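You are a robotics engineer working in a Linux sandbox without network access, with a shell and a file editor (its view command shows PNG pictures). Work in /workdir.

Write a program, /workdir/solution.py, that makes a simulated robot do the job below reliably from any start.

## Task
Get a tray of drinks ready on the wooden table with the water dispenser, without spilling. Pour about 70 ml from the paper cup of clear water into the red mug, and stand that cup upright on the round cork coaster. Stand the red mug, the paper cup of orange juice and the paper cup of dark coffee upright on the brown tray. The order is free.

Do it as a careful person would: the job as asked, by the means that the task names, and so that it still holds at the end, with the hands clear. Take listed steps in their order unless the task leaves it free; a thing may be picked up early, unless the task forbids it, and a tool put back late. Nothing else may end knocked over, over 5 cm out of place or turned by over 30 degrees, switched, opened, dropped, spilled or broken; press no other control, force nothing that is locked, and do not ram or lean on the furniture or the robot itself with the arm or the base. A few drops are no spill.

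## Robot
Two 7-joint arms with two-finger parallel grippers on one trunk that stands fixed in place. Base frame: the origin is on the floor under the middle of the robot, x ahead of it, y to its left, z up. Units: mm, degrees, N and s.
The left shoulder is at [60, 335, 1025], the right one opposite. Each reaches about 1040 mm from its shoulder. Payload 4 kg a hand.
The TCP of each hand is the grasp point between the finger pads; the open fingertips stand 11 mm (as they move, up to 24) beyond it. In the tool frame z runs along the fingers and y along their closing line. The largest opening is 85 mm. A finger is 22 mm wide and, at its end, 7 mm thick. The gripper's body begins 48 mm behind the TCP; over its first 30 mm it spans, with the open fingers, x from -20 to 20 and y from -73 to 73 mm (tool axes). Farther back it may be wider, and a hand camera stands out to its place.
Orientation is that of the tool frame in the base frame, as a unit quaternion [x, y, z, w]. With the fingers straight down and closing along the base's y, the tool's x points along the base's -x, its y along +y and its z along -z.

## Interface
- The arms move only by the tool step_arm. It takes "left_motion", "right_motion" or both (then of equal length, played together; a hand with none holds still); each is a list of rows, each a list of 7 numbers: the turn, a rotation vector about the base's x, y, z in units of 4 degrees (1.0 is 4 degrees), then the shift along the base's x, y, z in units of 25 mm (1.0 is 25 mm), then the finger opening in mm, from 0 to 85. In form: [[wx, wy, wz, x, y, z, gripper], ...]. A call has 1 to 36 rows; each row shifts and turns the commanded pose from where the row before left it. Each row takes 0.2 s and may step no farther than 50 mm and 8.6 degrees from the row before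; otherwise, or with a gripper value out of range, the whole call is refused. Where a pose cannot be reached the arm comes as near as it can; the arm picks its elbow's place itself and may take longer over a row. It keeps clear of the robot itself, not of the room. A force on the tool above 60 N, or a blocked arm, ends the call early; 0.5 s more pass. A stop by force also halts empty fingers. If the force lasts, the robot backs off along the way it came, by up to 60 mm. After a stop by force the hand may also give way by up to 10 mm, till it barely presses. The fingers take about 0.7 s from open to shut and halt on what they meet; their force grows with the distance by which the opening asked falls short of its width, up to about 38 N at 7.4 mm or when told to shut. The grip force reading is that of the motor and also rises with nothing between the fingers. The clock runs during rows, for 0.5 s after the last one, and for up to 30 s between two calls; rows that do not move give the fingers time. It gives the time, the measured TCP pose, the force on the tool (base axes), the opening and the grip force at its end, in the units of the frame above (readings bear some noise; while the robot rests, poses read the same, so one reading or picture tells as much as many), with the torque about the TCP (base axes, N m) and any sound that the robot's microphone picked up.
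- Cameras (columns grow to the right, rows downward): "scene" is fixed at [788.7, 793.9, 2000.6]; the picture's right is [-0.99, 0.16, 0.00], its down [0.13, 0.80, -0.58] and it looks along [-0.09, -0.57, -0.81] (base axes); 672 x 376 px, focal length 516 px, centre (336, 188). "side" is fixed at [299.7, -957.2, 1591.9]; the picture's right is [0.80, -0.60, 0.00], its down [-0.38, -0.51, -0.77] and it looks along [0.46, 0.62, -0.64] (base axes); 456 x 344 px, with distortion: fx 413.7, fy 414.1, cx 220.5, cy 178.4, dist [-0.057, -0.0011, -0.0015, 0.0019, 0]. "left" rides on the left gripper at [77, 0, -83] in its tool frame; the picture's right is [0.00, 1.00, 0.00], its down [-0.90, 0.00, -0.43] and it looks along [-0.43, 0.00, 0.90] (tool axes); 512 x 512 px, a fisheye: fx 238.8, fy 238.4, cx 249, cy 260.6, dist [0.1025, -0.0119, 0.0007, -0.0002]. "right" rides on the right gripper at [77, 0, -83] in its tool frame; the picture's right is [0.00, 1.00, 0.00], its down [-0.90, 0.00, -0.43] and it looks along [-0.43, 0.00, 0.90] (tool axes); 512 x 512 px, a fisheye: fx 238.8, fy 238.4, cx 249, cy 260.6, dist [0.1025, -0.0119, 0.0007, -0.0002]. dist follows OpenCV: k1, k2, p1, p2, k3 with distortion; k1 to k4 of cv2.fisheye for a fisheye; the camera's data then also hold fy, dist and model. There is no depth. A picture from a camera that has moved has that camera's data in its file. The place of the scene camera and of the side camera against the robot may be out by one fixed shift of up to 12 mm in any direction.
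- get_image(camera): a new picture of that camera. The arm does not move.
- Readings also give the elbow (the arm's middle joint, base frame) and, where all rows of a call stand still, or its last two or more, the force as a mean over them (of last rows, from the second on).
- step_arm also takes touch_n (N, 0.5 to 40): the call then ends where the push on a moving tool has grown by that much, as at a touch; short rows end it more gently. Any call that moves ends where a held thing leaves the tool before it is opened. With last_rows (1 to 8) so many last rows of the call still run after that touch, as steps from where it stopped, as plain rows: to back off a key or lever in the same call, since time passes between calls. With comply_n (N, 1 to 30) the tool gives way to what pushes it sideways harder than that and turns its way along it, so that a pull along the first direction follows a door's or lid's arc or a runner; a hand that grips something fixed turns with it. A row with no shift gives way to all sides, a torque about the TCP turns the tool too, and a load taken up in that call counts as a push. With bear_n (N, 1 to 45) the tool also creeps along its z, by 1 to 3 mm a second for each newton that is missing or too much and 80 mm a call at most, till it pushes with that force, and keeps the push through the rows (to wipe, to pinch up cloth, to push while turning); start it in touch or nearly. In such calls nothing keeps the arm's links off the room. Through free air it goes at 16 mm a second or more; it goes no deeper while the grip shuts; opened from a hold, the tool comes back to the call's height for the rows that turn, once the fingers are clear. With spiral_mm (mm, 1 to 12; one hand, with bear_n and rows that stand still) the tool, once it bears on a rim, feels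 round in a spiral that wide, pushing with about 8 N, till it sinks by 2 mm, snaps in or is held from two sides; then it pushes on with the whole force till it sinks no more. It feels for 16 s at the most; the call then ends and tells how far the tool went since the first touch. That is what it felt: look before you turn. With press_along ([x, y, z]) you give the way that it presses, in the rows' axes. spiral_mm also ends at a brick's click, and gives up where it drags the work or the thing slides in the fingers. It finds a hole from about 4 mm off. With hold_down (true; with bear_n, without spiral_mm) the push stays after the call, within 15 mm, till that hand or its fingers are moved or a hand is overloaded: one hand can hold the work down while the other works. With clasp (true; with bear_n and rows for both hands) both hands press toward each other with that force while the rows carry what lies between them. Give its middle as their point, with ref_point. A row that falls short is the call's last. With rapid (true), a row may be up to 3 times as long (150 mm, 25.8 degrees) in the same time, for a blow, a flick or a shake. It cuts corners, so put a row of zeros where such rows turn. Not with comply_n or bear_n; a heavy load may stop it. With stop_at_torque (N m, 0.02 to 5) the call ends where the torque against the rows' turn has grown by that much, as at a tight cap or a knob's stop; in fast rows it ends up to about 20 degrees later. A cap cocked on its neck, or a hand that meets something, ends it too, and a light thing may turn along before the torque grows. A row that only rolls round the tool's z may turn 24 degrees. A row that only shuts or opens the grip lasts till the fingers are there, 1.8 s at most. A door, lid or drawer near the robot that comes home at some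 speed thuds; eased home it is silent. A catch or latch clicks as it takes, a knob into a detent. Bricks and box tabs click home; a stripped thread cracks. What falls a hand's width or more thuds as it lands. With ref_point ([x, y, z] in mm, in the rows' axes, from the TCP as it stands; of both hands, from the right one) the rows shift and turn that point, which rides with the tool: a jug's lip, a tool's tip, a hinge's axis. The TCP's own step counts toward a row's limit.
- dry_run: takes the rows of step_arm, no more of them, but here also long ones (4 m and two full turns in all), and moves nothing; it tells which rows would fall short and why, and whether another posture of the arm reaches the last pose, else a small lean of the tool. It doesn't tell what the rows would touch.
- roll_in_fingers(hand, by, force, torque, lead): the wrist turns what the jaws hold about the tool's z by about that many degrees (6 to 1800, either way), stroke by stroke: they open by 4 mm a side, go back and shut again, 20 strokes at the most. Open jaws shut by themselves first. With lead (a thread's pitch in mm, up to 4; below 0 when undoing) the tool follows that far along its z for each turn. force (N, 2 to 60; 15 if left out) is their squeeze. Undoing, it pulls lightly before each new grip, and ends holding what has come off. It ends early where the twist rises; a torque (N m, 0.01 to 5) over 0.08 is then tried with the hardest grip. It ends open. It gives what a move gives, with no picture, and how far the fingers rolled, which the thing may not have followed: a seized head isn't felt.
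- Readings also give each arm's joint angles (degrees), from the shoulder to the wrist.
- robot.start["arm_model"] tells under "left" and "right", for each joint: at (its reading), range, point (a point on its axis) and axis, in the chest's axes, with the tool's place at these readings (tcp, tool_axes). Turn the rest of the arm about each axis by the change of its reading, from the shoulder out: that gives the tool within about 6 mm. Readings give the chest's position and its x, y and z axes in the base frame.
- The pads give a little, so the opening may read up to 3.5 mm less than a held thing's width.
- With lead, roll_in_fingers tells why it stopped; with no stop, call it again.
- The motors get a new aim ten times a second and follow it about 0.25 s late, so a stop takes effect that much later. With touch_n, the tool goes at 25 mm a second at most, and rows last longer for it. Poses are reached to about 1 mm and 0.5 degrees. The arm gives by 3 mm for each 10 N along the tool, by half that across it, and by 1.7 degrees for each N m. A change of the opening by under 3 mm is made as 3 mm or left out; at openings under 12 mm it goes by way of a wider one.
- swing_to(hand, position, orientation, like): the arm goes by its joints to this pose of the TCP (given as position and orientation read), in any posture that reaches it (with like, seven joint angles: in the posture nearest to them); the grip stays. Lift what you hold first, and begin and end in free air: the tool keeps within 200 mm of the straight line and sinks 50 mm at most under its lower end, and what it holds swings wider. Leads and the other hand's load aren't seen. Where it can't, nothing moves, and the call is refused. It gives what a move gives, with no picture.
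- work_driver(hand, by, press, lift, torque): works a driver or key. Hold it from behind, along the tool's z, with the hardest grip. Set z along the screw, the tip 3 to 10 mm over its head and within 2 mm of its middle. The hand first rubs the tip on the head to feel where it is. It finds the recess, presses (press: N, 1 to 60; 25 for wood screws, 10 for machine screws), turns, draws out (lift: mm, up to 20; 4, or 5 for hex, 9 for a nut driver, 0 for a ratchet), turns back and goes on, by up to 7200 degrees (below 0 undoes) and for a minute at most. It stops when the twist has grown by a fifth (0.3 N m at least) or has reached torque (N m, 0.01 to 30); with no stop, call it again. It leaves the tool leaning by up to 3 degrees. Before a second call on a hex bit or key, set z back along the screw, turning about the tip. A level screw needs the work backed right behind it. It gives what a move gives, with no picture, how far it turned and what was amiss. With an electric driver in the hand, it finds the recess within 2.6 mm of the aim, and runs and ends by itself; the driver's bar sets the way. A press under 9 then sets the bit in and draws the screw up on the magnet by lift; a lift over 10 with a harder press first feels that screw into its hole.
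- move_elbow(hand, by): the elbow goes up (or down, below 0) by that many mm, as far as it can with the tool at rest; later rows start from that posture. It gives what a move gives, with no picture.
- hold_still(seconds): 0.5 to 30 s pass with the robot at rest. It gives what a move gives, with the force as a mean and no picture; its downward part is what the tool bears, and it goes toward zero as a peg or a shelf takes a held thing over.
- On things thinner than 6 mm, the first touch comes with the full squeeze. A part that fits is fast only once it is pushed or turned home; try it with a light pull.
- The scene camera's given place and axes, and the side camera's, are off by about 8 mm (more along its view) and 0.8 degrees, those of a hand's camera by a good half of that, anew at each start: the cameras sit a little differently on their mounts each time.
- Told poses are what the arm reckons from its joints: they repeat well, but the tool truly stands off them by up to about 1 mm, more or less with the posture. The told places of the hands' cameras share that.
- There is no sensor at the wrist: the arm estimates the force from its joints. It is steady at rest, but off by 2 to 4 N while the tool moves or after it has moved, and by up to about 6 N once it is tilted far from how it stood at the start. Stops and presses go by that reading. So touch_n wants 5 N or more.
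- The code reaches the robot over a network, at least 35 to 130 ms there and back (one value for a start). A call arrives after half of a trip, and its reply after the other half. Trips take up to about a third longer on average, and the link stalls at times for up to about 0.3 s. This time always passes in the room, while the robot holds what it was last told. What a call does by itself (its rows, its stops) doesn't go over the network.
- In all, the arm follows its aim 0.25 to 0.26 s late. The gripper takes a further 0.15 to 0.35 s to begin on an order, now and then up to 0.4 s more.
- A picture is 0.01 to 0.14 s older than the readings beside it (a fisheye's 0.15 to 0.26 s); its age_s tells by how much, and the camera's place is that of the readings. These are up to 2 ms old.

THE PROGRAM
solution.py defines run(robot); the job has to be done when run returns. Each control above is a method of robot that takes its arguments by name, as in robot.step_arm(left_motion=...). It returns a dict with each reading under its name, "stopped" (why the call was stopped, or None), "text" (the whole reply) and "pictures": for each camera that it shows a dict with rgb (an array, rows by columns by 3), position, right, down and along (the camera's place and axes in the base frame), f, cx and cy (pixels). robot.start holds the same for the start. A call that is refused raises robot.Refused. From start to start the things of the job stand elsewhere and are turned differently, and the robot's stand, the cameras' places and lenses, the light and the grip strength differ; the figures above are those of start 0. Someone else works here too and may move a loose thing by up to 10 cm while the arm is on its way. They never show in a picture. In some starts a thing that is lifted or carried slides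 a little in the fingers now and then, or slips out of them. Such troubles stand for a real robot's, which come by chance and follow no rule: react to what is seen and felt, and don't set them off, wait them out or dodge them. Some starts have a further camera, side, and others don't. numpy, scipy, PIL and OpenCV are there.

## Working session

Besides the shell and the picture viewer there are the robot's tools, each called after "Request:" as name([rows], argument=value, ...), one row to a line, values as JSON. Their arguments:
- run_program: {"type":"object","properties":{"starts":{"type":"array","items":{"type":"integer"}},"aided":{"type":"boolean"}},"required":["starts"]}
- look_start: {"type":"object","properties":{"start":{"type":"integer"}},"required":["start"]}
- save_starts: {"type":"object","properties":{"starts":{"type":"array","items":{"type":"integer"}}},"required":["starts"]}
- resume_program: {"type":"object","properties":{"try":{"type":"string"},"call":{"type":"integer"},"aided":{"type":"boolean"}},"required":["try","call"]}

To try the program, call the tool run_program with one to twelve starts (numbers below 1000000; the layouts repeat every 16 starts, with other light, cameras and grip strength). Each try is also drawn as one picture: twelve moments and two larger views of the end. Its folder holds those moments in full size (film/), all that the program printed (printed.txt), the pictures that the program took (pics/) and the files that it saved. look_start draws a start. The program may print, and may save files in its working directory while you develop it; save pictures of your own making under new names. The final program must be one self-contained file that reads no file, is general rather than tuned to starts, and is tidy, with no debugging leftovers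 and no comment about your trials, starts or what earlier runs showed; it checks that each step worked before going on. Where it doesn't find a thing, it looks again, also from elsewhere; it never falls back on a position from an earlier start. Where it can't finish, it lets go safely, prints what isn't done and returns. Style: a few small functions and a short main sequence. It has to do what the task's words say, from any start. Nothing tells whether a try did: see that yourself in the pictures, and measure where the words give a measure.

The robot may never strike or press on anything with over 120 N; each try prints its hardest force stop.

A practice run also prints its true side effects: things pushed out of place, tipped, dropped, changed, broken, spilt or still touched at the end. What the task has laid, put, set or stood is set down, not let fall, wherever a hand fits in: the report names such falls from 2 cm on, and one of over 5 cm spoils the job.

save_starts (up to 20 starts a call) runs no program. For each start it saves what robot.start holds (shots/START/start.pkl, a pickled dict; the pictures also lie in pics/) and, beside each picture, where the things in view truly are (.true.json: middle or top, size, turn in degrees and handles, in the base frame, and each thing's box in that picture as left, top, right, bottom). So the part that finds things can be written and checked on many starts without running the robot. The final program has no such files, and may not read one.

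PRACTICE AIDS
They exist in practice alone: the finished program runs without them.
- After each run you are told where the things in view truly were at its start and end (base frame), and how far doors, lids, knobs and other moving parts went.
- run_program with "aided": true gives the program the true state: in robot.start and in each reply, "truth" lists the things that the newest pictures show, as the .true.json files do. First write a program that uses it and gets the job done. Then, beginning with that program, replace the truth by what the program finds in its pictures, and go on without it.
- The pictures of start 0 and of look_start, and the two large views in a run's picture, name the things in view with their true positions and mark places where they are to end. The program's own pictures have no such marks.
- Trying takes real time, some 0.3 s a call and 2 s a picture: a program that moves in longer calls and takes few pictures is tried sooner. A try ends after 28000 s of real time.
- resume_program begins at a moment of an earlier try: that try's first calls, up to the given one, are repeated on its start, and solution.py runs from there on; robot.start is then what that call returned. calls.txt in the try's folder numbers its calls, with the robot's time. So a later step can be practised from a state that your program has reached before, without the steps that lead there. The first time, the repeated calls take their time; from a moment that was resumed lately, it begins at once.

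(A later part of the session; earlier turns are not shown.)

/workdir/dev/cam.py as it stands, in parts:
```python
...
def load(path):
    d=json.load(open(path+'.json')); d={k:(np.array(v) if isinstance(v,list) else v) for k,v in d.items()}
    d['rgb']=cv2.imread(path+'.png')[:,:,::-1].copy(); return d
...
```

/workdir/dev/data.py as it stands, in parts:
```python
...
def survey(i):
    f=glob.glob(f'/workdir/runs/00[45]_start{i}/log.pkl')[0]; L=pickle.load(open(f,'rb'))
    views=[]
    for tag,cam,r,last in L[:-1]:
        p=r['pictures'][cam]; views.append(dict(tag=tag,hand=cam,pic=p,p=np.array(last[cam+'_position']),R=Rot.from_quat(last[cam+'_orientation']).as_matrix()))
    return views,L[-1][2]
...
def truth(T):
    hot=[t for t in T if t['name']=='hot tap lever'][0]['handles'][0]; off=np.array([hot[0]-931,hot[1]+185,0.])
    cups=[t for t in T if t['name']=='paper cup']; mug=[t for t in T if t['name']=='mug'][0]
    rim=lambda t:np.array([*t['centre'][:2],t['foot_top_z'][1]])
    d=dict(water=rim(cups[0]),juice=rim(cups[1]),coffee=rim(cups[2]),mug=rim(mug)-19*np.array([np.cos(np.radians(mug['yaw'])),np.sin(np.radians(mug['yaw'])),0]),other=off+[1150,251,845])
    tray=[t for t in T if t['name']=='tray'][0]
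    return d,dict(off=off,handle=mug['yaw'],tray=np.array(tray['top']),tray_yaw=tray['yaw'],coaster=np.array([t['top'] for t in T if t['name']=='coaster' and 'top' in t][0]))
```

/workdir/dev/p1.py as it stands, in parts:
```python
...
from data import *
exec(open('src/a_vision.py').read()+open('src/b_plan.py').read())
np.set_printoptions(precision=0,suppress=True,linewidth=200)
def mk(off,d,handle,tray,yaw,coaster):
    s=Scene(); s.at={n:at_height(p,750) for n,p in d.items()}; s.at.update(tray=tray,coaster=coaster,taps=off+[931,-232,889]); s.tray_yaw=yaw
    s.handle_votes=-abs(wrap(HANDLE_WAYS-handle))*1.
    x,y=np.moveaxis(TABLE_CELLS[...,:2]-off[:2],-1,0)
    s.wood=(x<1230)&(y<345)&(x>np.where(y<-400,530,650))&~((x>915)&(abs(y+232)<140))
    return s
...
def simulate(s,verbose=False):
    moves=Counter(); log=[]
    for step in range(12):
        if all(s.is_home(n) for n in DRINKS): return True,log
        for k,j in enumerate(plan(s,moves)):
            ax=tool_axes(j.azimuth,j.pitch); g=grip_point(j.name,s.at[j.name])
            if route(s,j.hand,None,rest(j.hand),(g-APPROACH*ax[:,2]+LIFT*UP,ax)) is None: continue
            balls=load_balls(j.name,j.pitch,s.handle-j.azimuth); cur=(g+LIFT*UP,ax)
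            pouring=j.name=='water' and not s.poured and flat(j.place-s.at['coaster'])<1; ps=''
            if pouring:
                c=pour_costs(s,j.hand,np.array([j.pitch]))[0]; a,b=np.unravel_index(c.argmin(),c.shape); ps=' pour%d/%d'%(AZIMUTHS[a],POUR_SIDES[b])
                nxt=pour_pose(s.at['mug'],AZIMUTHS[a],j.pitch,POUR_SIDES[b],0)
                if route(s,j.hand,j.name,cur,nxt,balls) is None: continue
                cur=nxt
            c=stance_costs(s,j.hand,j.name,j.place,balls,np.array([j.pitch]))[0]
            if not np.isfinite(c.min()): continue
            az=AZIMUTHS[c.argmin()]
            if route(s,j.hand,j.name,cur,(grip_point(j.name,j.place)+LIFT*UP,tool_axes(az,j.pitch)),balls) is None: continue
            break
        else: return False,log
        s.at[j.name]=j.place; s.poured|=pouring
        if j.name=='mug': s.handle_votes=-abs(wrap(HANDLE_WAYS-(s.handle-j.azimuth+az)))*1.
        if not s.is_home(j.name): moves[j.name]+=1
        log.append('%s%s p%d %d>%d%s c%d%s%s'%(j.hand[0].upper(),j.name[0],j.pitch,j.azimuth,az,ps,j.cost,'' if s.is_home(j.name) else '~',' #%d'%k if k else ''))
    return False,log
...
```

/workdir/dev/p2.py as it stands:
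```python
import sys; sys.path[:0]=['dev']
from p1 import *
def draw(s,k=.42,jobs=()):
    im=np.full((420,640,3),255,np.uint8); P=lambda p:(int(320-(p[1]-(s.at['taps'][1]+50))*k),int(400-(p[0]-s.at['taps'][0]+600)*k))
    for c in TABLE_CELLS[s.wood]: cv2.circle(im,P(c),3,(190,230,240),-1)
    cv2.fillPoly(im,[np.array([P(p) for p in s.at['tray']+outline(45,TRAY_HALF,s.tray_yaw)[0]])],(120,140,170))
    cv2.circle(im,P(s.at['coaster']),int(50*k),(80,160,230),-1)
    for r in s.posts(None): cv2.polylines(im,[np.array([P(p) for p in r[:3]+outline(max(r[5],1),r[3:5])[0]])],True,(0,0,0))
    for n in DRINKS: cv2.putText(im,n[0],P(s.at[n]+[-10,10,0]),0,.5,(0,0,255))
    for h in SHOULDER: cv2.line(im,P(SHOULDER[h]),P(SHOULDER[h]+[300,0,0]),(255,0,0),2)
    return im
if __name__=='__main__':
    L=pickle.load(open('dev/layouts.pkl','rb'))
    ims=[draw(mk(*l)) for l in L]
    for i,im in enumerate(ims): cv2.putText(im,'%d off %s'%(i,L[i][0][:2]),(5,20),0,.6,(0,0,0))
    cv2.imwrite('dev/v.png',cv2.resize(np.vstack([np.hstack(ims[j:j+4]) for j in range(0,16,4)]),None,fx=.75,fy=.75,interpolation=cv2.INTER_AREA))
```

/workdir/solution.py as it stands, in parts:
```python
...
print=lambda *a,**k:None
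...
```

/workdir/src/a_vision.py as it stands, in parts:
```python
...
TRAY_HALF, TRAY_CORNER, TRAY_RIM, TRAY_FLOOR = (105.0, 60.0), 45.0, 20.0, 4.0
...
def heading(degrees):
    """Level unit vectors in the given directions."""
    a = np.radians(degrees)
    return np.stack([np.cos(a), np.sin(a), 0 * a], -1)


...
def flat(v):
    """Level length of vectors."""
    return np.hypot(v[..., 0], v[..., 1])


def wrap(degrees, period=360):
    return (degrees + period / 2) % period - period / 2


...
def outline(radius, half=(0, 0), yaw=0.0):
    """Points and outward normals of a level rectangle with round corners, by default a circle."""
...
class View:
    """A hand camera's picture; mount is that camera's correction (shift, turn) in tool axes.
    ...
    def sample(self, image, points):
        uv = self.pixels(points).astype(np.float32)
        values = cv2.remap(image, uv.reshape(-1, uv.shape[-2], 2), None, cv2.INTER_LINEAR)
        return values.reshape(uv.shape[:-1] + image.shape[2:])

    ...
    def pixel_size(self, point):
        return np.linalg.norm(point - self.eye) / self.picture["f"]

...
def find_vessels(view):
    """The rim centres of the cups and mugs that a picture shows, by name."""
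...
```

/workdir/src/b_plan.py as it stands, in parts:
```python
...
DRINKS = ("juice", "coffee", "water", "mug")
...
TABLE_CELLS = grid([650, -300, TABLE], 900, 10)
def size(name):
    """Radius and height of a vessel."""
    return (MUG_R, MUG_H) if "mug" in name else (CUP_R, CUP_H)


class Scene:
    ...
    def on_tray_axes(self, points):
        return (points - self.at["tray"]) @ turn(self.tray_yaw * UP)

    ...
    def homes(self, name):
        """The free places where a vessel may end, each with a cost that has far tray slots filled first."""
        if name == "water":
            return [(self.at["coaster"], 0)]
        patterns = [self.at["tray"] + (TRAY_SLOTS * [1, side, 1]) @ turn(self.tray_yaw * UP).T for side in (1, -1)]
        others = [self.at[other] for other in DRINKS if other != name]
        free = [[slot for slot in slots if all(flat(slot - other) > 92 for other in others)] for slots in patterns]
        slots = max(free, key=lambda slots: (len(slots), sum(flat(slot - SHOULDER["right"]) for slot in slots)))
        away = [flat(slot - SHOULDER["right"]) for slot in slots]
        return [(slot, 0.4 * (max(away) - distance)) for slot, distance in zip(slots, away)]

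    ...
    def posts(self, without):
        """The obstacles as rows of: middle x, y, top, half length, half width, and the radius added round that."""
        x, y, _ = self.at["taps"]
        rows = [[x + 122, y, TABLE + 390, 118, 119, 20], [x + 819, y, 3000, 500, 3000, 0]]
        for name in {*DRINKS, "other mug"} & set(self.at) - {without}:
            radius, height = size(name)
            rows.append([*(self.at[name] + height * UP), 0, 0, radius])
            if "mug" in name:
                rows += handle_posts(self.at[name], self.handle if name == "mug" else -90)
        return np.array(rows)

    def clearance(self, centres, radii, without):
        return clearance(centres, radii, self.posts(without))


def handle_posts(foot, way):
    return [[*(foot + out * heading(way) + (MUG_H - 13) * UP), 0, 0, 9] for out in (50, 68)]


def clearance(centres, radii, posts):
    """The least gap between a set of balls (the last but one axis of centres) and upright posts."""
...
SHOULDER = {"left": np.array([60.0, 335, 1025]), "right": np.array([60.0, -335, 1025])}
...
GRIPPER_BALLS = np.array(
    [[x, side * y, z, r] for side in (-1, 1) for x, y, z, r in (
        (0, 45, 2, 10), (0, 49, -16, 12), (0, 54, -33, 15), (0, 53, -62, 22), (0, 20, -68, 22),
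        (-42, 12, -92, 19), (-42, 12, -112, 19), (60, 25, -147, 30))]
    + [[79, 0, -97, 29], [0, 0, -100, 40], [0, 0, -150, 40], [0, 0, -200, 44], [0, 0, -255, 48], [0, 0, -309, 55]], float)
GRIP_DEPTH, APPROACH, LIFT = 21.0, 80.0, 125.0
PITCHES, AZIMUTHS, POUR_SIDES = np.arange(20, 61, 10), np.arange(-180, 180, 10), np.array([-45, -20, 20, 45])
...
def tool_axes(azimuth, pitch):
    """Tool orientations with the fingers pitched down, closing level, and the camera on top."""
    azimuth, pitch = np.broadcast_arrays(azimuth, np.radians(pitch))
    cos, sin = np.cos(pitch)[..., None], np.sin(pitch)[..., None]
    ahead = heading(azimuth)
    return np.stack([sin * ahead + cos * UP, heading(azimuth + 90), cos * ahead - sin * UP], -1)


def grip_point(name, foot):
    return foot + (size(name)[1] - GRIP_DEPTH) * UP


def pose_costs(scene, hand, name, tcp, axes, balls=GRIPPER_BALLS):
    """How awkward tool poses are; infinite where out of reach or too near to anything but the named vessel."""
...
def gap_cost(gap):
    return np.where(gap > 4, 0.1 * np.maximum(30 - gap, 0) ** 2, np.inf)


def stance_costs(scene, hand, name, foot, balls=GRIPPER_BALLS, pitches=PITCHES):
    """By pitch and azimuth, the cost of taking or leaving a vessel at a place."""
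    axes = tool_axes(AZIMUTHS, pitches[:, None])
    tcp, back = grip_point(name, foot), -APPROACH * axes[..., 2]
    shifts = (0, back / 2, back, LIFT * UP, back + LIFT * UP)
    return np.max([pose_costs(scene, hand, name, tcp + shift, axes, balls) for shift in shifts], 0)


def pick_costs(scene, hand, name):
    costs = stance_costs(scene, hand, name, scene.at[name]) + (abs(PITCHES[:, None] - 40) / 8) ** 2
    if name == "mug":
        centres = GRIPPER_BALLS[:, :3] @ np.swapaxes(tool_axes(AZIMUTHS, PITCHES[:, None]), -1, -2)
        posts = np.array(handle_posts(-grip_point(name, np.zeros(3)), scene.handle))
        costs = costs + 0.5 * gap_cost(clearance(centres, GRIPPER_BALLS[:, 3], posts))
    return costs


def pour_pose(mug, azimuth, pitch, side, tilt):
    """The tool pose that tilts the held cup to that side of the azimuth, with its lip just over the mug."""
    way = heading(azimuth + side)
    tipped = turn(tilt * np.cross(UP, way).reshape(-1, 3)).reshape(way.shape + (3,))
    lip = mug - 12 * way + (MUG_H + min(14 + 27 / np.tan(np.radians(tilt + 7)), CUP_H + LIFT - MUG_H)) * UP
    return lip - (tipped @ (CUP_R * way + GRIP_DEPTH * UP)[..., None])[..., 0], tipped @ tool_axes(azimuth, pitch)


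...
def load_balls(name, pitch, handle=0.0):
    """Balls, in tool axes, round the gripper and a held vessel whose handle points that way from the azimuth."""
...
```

View /workdir/dev/v.png

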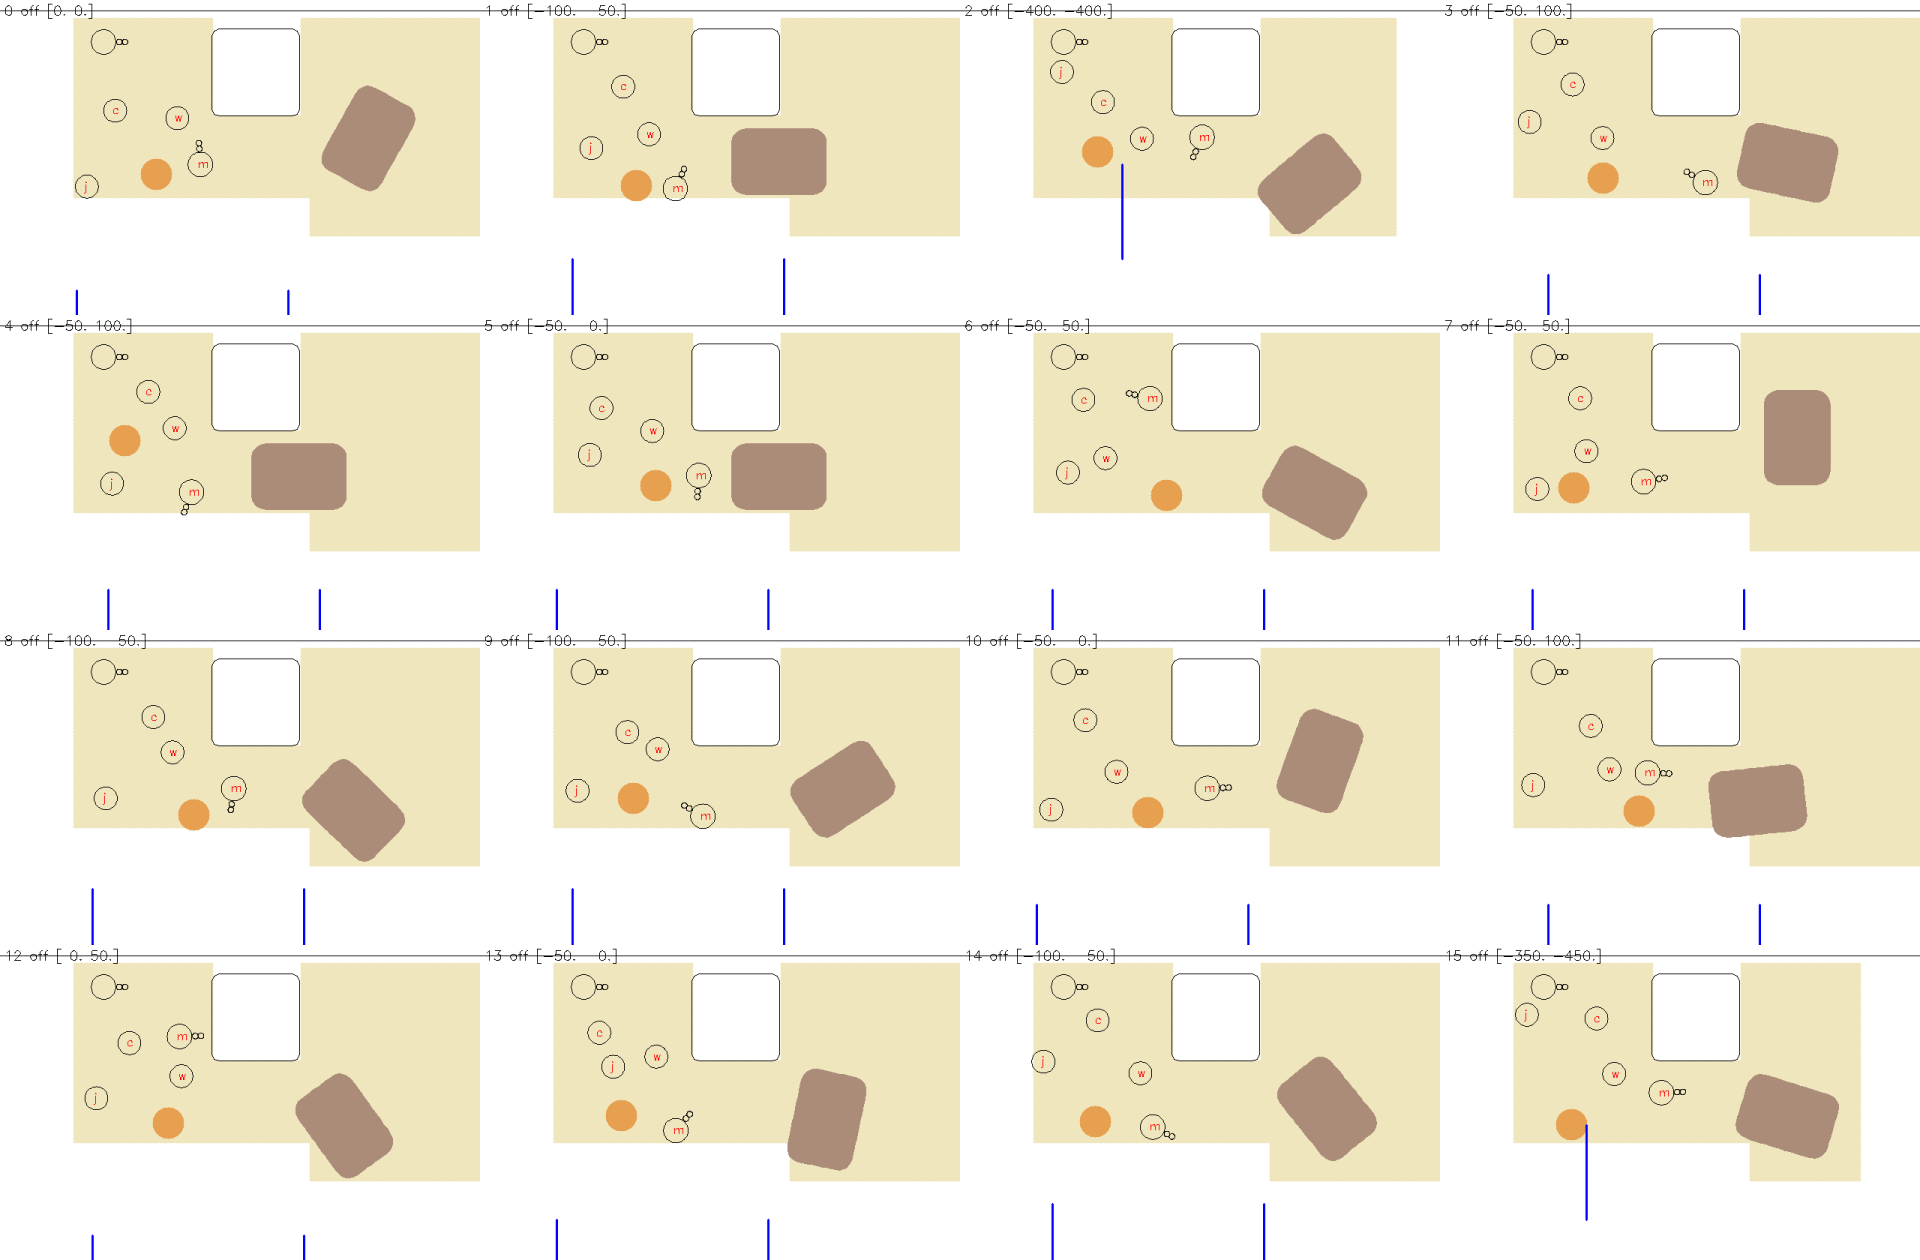

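```bash
cd /workdir && python3 - <<'E'
s=open('src/b_plan.py').read()
a=s.index('def pick_costs'); b=s.index('def pour_pose')
s=s[:a]+'''def handle_in_way(scene, azimuth):
    """Whether a finger that comes along this azimuth meets the mug's handle from the side, and so turns it away."""
    return abs(abs(wrap(scene.handle - azimuth)) - 88) < 38


def pick_costs(scene, hand, name):
    costs = stance_costs(scene, hand, name, scene.at[name]) + (abs(PITCHES[:, None] - 40) / 8) ** 2
    if name != "mug":
        return costs
    axes, tcp = tool_axes(AZIMUTHS, PITCHES[:, None]), grip_point(name, scene.at[name])
    centres = tcp + GRIPPER_BALLS[:, :3] @ np.swapaxes(axes, -1, -2)
    passing = 0.5 * gap_cost(clearance(centres, GRIPPER_BALLS[:, 3], np.array(handle_posts(scene.at[name], scene.handle))))
    nudging = 150 + abs(wrap(scene.handle - AZIMUTHS)) + pose_costs(scene, hand, name, tcp - NUDGE * heading(AZIMUTHS), axes)
    return costs + np.where(handle_in_way(scene, AZIMUTHS), nudging, passing)


'''+s[b:]
s=s.replace("GRIP_DEPTH, APPROACH, LIFT = 21.0, 80.0, 125.0","GRIP_DEPTH, APPROACH, NUDGE, LIFT = 21.0, 80.0, 55.0, 125.0")
s=s.replace('''        return [(slot, 0.4 * (max(away) - distance)) for slot, distance in zip(slots, away)]''','''        wait = 100 if name == "mug" and len(slots) > 1 else 0
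        return [(slot, wait + 0.4 * (max(away) - distance)) for slot, distance in zip(slots, away)]''')
s=s.replace("each with a cost that has far tray slots filled first.","with costs that have far tray slots filled first and the mug come last.")
open('src/b_plan.py','w').write(s)
s=open('dev/p1.py').read()
s=s.replace("            balls=load_balls(j.name,j.pitch,s.handle-j.azimuth)","            rel=wrap(s.handle-j.azimuth); nud=j.name=='mug' and handle_in_way(s,j.azimuth); rel=np.sign(rel)*min(abs(rel),58) if nud else rel\n            balls=load_balls(j.name,j.pitch,rel)").replace("(s.handle-j.azimuth+az)","(rel+az)").replace("j.name[0],j.pitch","j.name[0]+'!'*int(nud),j.pitch")
open('dev/p1.py','w').write(s)
E
python3 dev/p1.py; cat > dev/p3.py <<'E'
import sys; sys.path[:0]=['dev']
from p2 import *
L=pickle.load(open('dev/layouts.pkl','rb'))
def rand(seed):
    r=np.random.default_rng(seed)
    while True:
        base=L[r.integers(16)]; near=base[0][0]<-200; off=base[0]
        pool=[l for l in L if (l[0][0]<-200)==near]
        def draw_(f,j): l=pool[r.integers(len(pool))]; return f(l)-l[0]+off+[*r.uniform(-j,j,2),0]
        d={n:draw_(lambda l:l[1][n],60) for n in DRINKS}; d['other mug']=base[1]['other mug']
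        tray=draw_(lambda l:l[3],25); s=mk(off,d,r.uniform(-180,180),tray,r.uniform(0,180),draw_(lambda l:l[5],40))
        onwood=lambda P:all(s.wood[tuple(((p-TABLE_CELLS[0,0])[:2]/10).round().astype(int))] for p in P)
        ok=onwood(tray+outline(35,TRAY_HALF,s.tray_yaw)[0][::4]) and onwood(s.at['coaster']+outline(40)[0][::9]) and flat(np.maximum(abs(s.on_tray_axes(s.at['coaster']))-[*TRAY_HALF,0],0))>110
        for n in DRINKS:
            p=s.at[n]; P=[p]+([p+45*heading(s.handle)] if n=='mug' else [])
            ok=ok and onwood(p+outline(30)[0][::9]) and all(s.clearance(q[None],np.array([size(n)[0]]),n)>22 and flat(q-s.at['coaster'])>100 and flat(np.maximum(abs(s.on_tray_axes(q))-[*TRAY_HALF,0],0))>100 for q in P)
            ok=ok and min(flat(p-q) for q in SHOULDER.values())<975
        if ok: return s
if __name__=='__main__':
    a,b=int(sys.argv[1]),int(sys.argv[2]); bad=[]; N=[]
    for i in range(a,b):
        s=rand(i); im=draw(s); ok,log=simulate(s); N.append(len(log))
        if not ok: print(i,' | '.join(log[:8])); cv2.putText(im,str(i),(5,20),0,.6,(0,0,0)); bad.append(np.hstack([im,draw(s)]))
    print(len(bad),'failed',np.bincount(N))
    if bad:
        bad=bad[:10]+[bad[0]*0]*(len(bad[:10])%2); cv2.imwrite('dev/v%d.png'%a,cv2.resize(np.vstack([np.hstack(bad[j:j+2]) for j in range(0,len(bad),2)]),None,fx=.65,fy=.65,interpolation=cv2.INTER_AREA))
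E
export OMP_NUM_THREADS=1; (python3 dev/p3.py 0 100 > dev/o1.txt &  python3 dev/p3.py 100 200 > dev/o2.txt; wait); cat dev/o1.txt dev/o2.txt
```

```text
0 True 2s Rj p30 50>-20 c1 | Lc p40 -10>-10 c40~ | Rc p40 40>-20 c1 | Rm p40 20>10 c48~ | Rw p30 20>30 pour60/20 c13 | Rm p40 10>-10 c0
1 True 0s Lc p40 -10>-40 c0 | Rj p40 40>-10 c0 | Lw p40 -20>-40 pour-90/-20 c16 | Rm p50 10>30 c6
2 True 2s Rc p50 -20>-70 c7 #3 | Rj p60 20>-70 c10 #3 | Rm p50 0>20 c66~ | Lw p30 -60>-60 pour10/20 c15 | Rm p60 10>-60 c10 #1
3 True 0s Rw p30 30>40 pour-30/-20 c14 | Lc p20 0>-30 c22 | Lj p30 0>-40 c55 | Rm p60 30>-10 c11
4 True 0s Lj p40 0>-40 c0 | Lw p40 -10>0 pour-80/-20 c14 | Lc p30 10>-40 c28 | Rm p50 0>0 c10
5 True 0s Rj p30 40>-10 c1 | Lc p30 -10>-30 c3 | Rw p40 20>20 pour80/20 c13 | Rm p50 20>0 c6
6 True 1s Rj p30 20>-10 c6 | Lc p20 -20>-50 c52 | Lm! p30 -20>-40 c332~ | Rw p40 30>30 pour70/20 c13 | Rm p60 10>40 c11
7 True 1s Rj p40 50>-10 c1 | Rw p40 30>40 pour90/20 c13 | Lc p30 -10>-30 c39~ | Rc p40 10>-10 c0 | Rm p50 80>-10 c14
8 True 0s Rj p40 50>-10 c0 | Rw p40 30>30 pour-40/-20 c13 | Lc p30 -10>-50 c22 #1 | Rm p60 10>30 c13
9 True 0s Rj p40 50>-20 c0 | Rw p40 30>40 pour-30/-20 c14 | Rc p30 30>-30 c6 | Rm p40 40>-40 c7
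10 True 1s Rj p40 50>-10 c0 | Rw p40 30>30 pour-50/-20 c13 | Lc p40 -10>-20 c33~ | Rc p40 40>-20 c0 | Rm p50 70>-10 c15
11 True 0s Lj p40 0>-40 c6 | Lw p20 -20>-20 pour-80/-20 c29 | Lc p30 -10>-20 c49 | Rm p60 60>10 c26
12 True 2s Rj p20 40>-10 c18 | Lc p20 -10>-50 c19 | Lw p40 -20>-30 c333~ | Lm p20 -40>-10 c91~ | Lw p40 -30>-20 pour50/20 c13 | Lm p40 -30>-40 c151~ | Rm p50 -40>20 c17
13 True 1s Rj p30 20>-20 c2 | Lw p40 -20>-20 pour-90/-20 c13 | Lc p40 -10>-40 c39~ | Rc p40 10>-10 c0 | Rm p50 -10>-20 c8
14 True 3s Lw p40 -20>-30 pour-90/-20 c15 | Lc p40 -10>-40 c33~ | Rc p40 10>-10 c0 | Lj p40 0>-40 c33~ | Rj p40 10>-30 c0 | Rm p50 40>-40 c9
15 True 0s Rc p50 0>-60 c3 #3 | Rj p50 10>-60 c3 #3 | Rw p60 -40>-70 pour60/20 c41 | Rm p50 -70>-80 c14
44 Rj p40 40>-20 c0 | Rc p20 20>-20 c28 | Lw p40 -30>-20 c333~ | Lw p40 -20>-20 c433~ | Lw p40 -20>-20 c533~ | Lw p40 -20>-20 c633~ | Lw p40 -20>-20 c733~ | Lw p40 -20>-20 c833~
79 Rj p40 40>-20 c0 | Lw p40 -20>-10 pour-100/-20 c14 | Rm p50 -40>-30 c114
99 Rj p30 40>-30 c9 | Rw p30 30>30 pour70/20 c15 | Rm p50 70>-10 c114
3 failed [ 0  0  0  2 39 44 13  0  1  0  0  0  1]
0 failed [ 0  0  0  0 42 45 12  0  1]
```

```bash
cd /workdir && cat > dev/t14.py <<'E'
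import sys,time; sys.path[:0]=['dev','src']
from data import *; from a_vision import *
L=pickle.load(open('runs/003_start0/log.pkl','rb')); print([(t,c) for t,c,_,_ in L])
ims=[]
for t,c,r,last in L:
    if t in('pre2','at','held','lifted','t45','t55','t65','after'):
        if c=='right' and t not in('t55','t65'): continue
        im=(255*(r['pictures'][c]['rgb'][:,:,::-1]/255)**.8*1.2).clip(0,255).astype(np.uint8)
        im=cv2.resize(im[130:450,90:410],None,fx=1.2,fy=1.2,interpolation=cv2.INTER_CUBIC); cv2.putText(im,t+c,(3,14),0,.5,(0,255,255)); ims.append(im)
ims+=[ims[0]*0]*(-len(ims)%5)
cv2.imwrite('dev/v.png',np.vstack([np.hstack(ims[j:j+5]) for j in range(0,len(ims),5)]))
E
python3 dev/t14.py
```

```text
[('pre', 'left'), ('pre2', 'left'), ('at', 'left'), ('held', 'left'), ('lifted', 'left'), ('t0', 'left'), ('t0', 'right'), ('t20', 'left'), ('t20', 'right'), ('t30', 'left'), ('t30', 'right'), ('t35', 'left'), ('t35', 'right'), ('t40', 'left'), ('t40', 'right'), ('t45', 'left'), ('t45', 'right'), ('t50', 'left'), ('t50', 'right'), ('t55', 'left'), ('t55', 'right'), ('t60', 'left'), ('t60', 'right'), ('t65', 'left'), ('t65', 'right'), ('t40', 'left'), ('t40', 'right'), ('t0', 'left'), ('t0', 'right'), ('after', 'left')]
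```

View /workdir/dev/v.png

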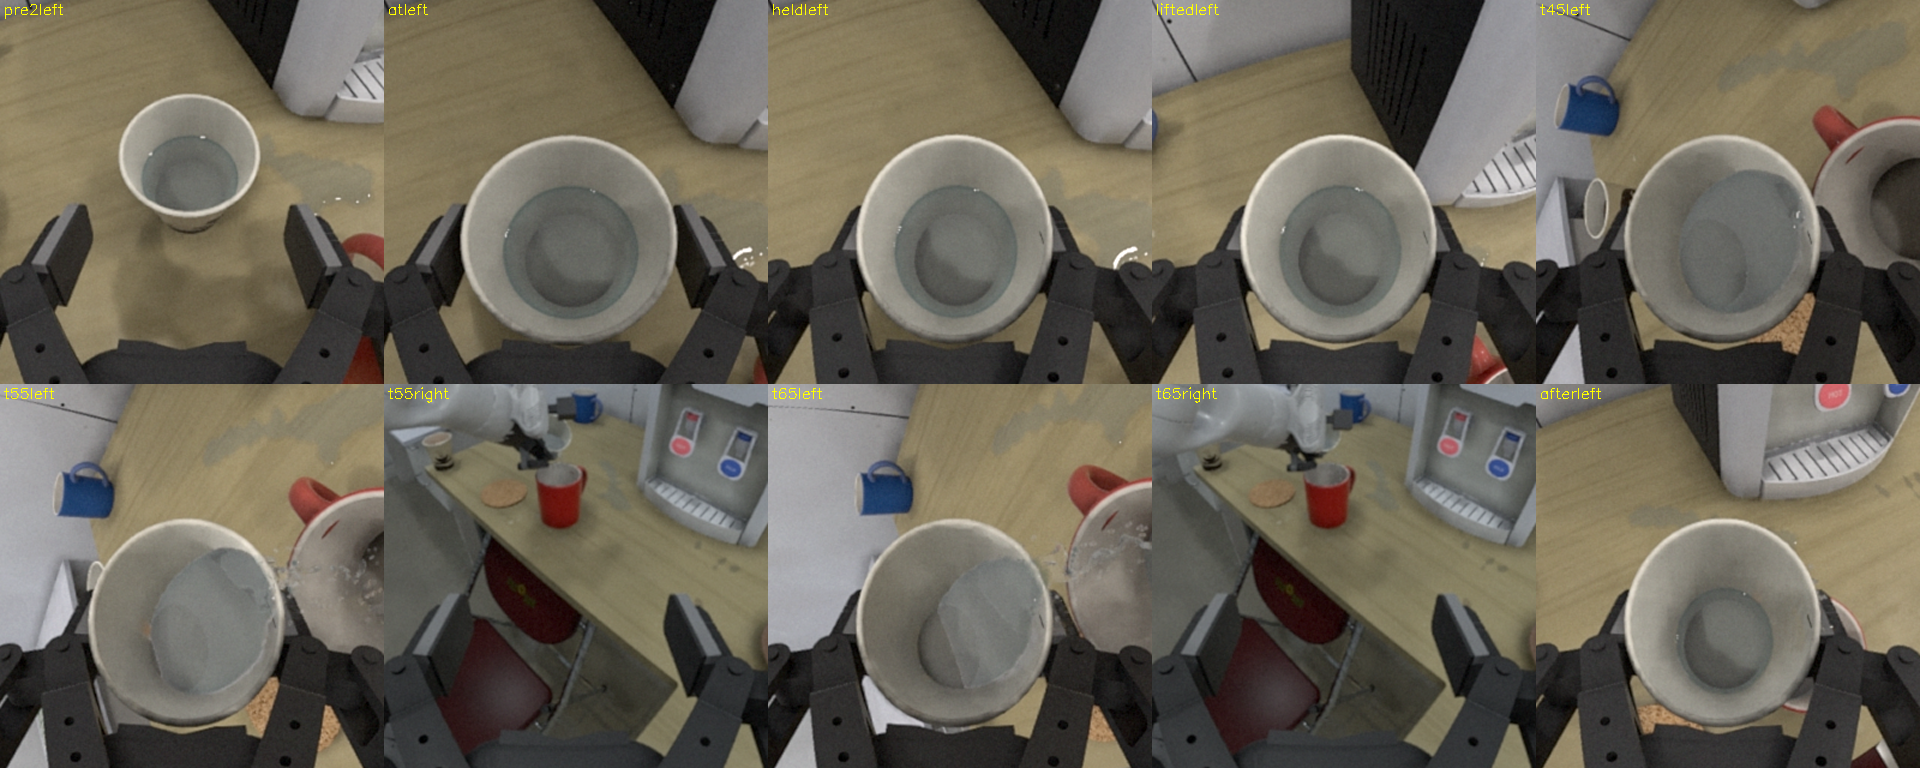

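```bash
cd /workdir && cat > dev/t15.py <<'E'
import sys,time; sys.path[:0]=['dev','src']
from data import *; from a_vision import *
np.set_printoptions(precision=1,suppress=True,linewidth=200)
M=pickle.load(open('dev/mounts.pkl','rb'))
out=heading(np.arange(0,360,5)); R=[]
for i in range(16):
    V,T=survey(i); tr,o=truth(T)
    vs=[View(v['pic'],v['p'],v['R'],M[i][v['hand']]) for v in V[5:]]
    for name in ('water','juice','coffee'):
        d,r=np.meshgrid(np.arange(5,60,.25),np.arange(22,36,.1),indexing='ij'); S=0; n=0
        for v in vs:
            f=find_vessels(v)
            if name not in f or v.pixel_size(f[name])>1.5: continue
            c=f[name]; P=c-d[...,None,None]*UP+r[...,None,None]*out
            cross=v.eye+(P-v.eye)*(c[2]-v.eye[2])/(P-v.eye)[...,2:]
            vis=flat(cross-c)<30
            lin=v.picture['rgb'].astype(np.float32)
            img={'water':-lin[...,0],'juice':-lin[...,2],'coffee':-lin[...,1]}[name]; img=cv2.GaussianBlur(img,(0,0),.6)
            g=v.sample(img,P-.7*out)-v.sample(img,P+.7*out)
            S=S+(g*vis).sum(-1)/72; n+=1
        if n>=2:
            k=np.unravel_index(S.argmax(),S.shape); R.append((d[k],r[k])); print(i,name,n,d[k],r[k].round(1),(S.max()/n).round(1),end=' | ')
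R=np.array(R); print(); print(np.polyfit(R[:,0],R[:,1],1).round(3).tolist())
E
python3 dev/t15.py
```

```text
0 water 3 30.5 28.0 3.1 | 0 juice 3 17.5 25.9 7.9 | 1 water 3 32.0 28.9 3.3 | 2 water 2 24.25 29.2 2.8 | 2 juice 5 28.25 30.9 6.2 | 2 coffee 3 23.75 30.0 11.5 | 4 water 2 31.0 27.0 3.1 | 4 juice 2 23.75 27.6 3.2 | 5 water 3 27.25 29.4 3.1 | 5 juice 3 27.75 30.5 10.4 | 5 coffee 3 24.5 29.7 5.7 | 6 water 5 30.75 29.7 5.3 | 6 juice 5 29.75 30.6 5.3 | 6 coffee 2 23.75 28.9 4.0 | 7 water 2 22.75 30.2 3.9 | 8 water 2 31.0 28.5 3.2 | 9 water 3 29.5 30.3 2.8 | 10 water 2 27.75 28.9 2.8 | 10 juice 3 32.0 31.3 10.3 | 11 water 4 32.5 29.4 3.8 | 11 juice 3 33.0 31.5 10.8 | 11 coffee 2 23.0 28.3 5.1 | 12 water 4 27.75 30.4 8.5 | 12 juice 3 32.0 31.2 9.4 | 12 coffee 4 24.75 29.7 5.9 | 13 water 2 26.75 28.7 3.1 | 14 water 3 32.25 28.4 3.4 | 15 juice 6 29.0 31.1 10.2 | 15 coffee 2 23.0 28.9 4.2 | 
[0.139, 25.588]
```

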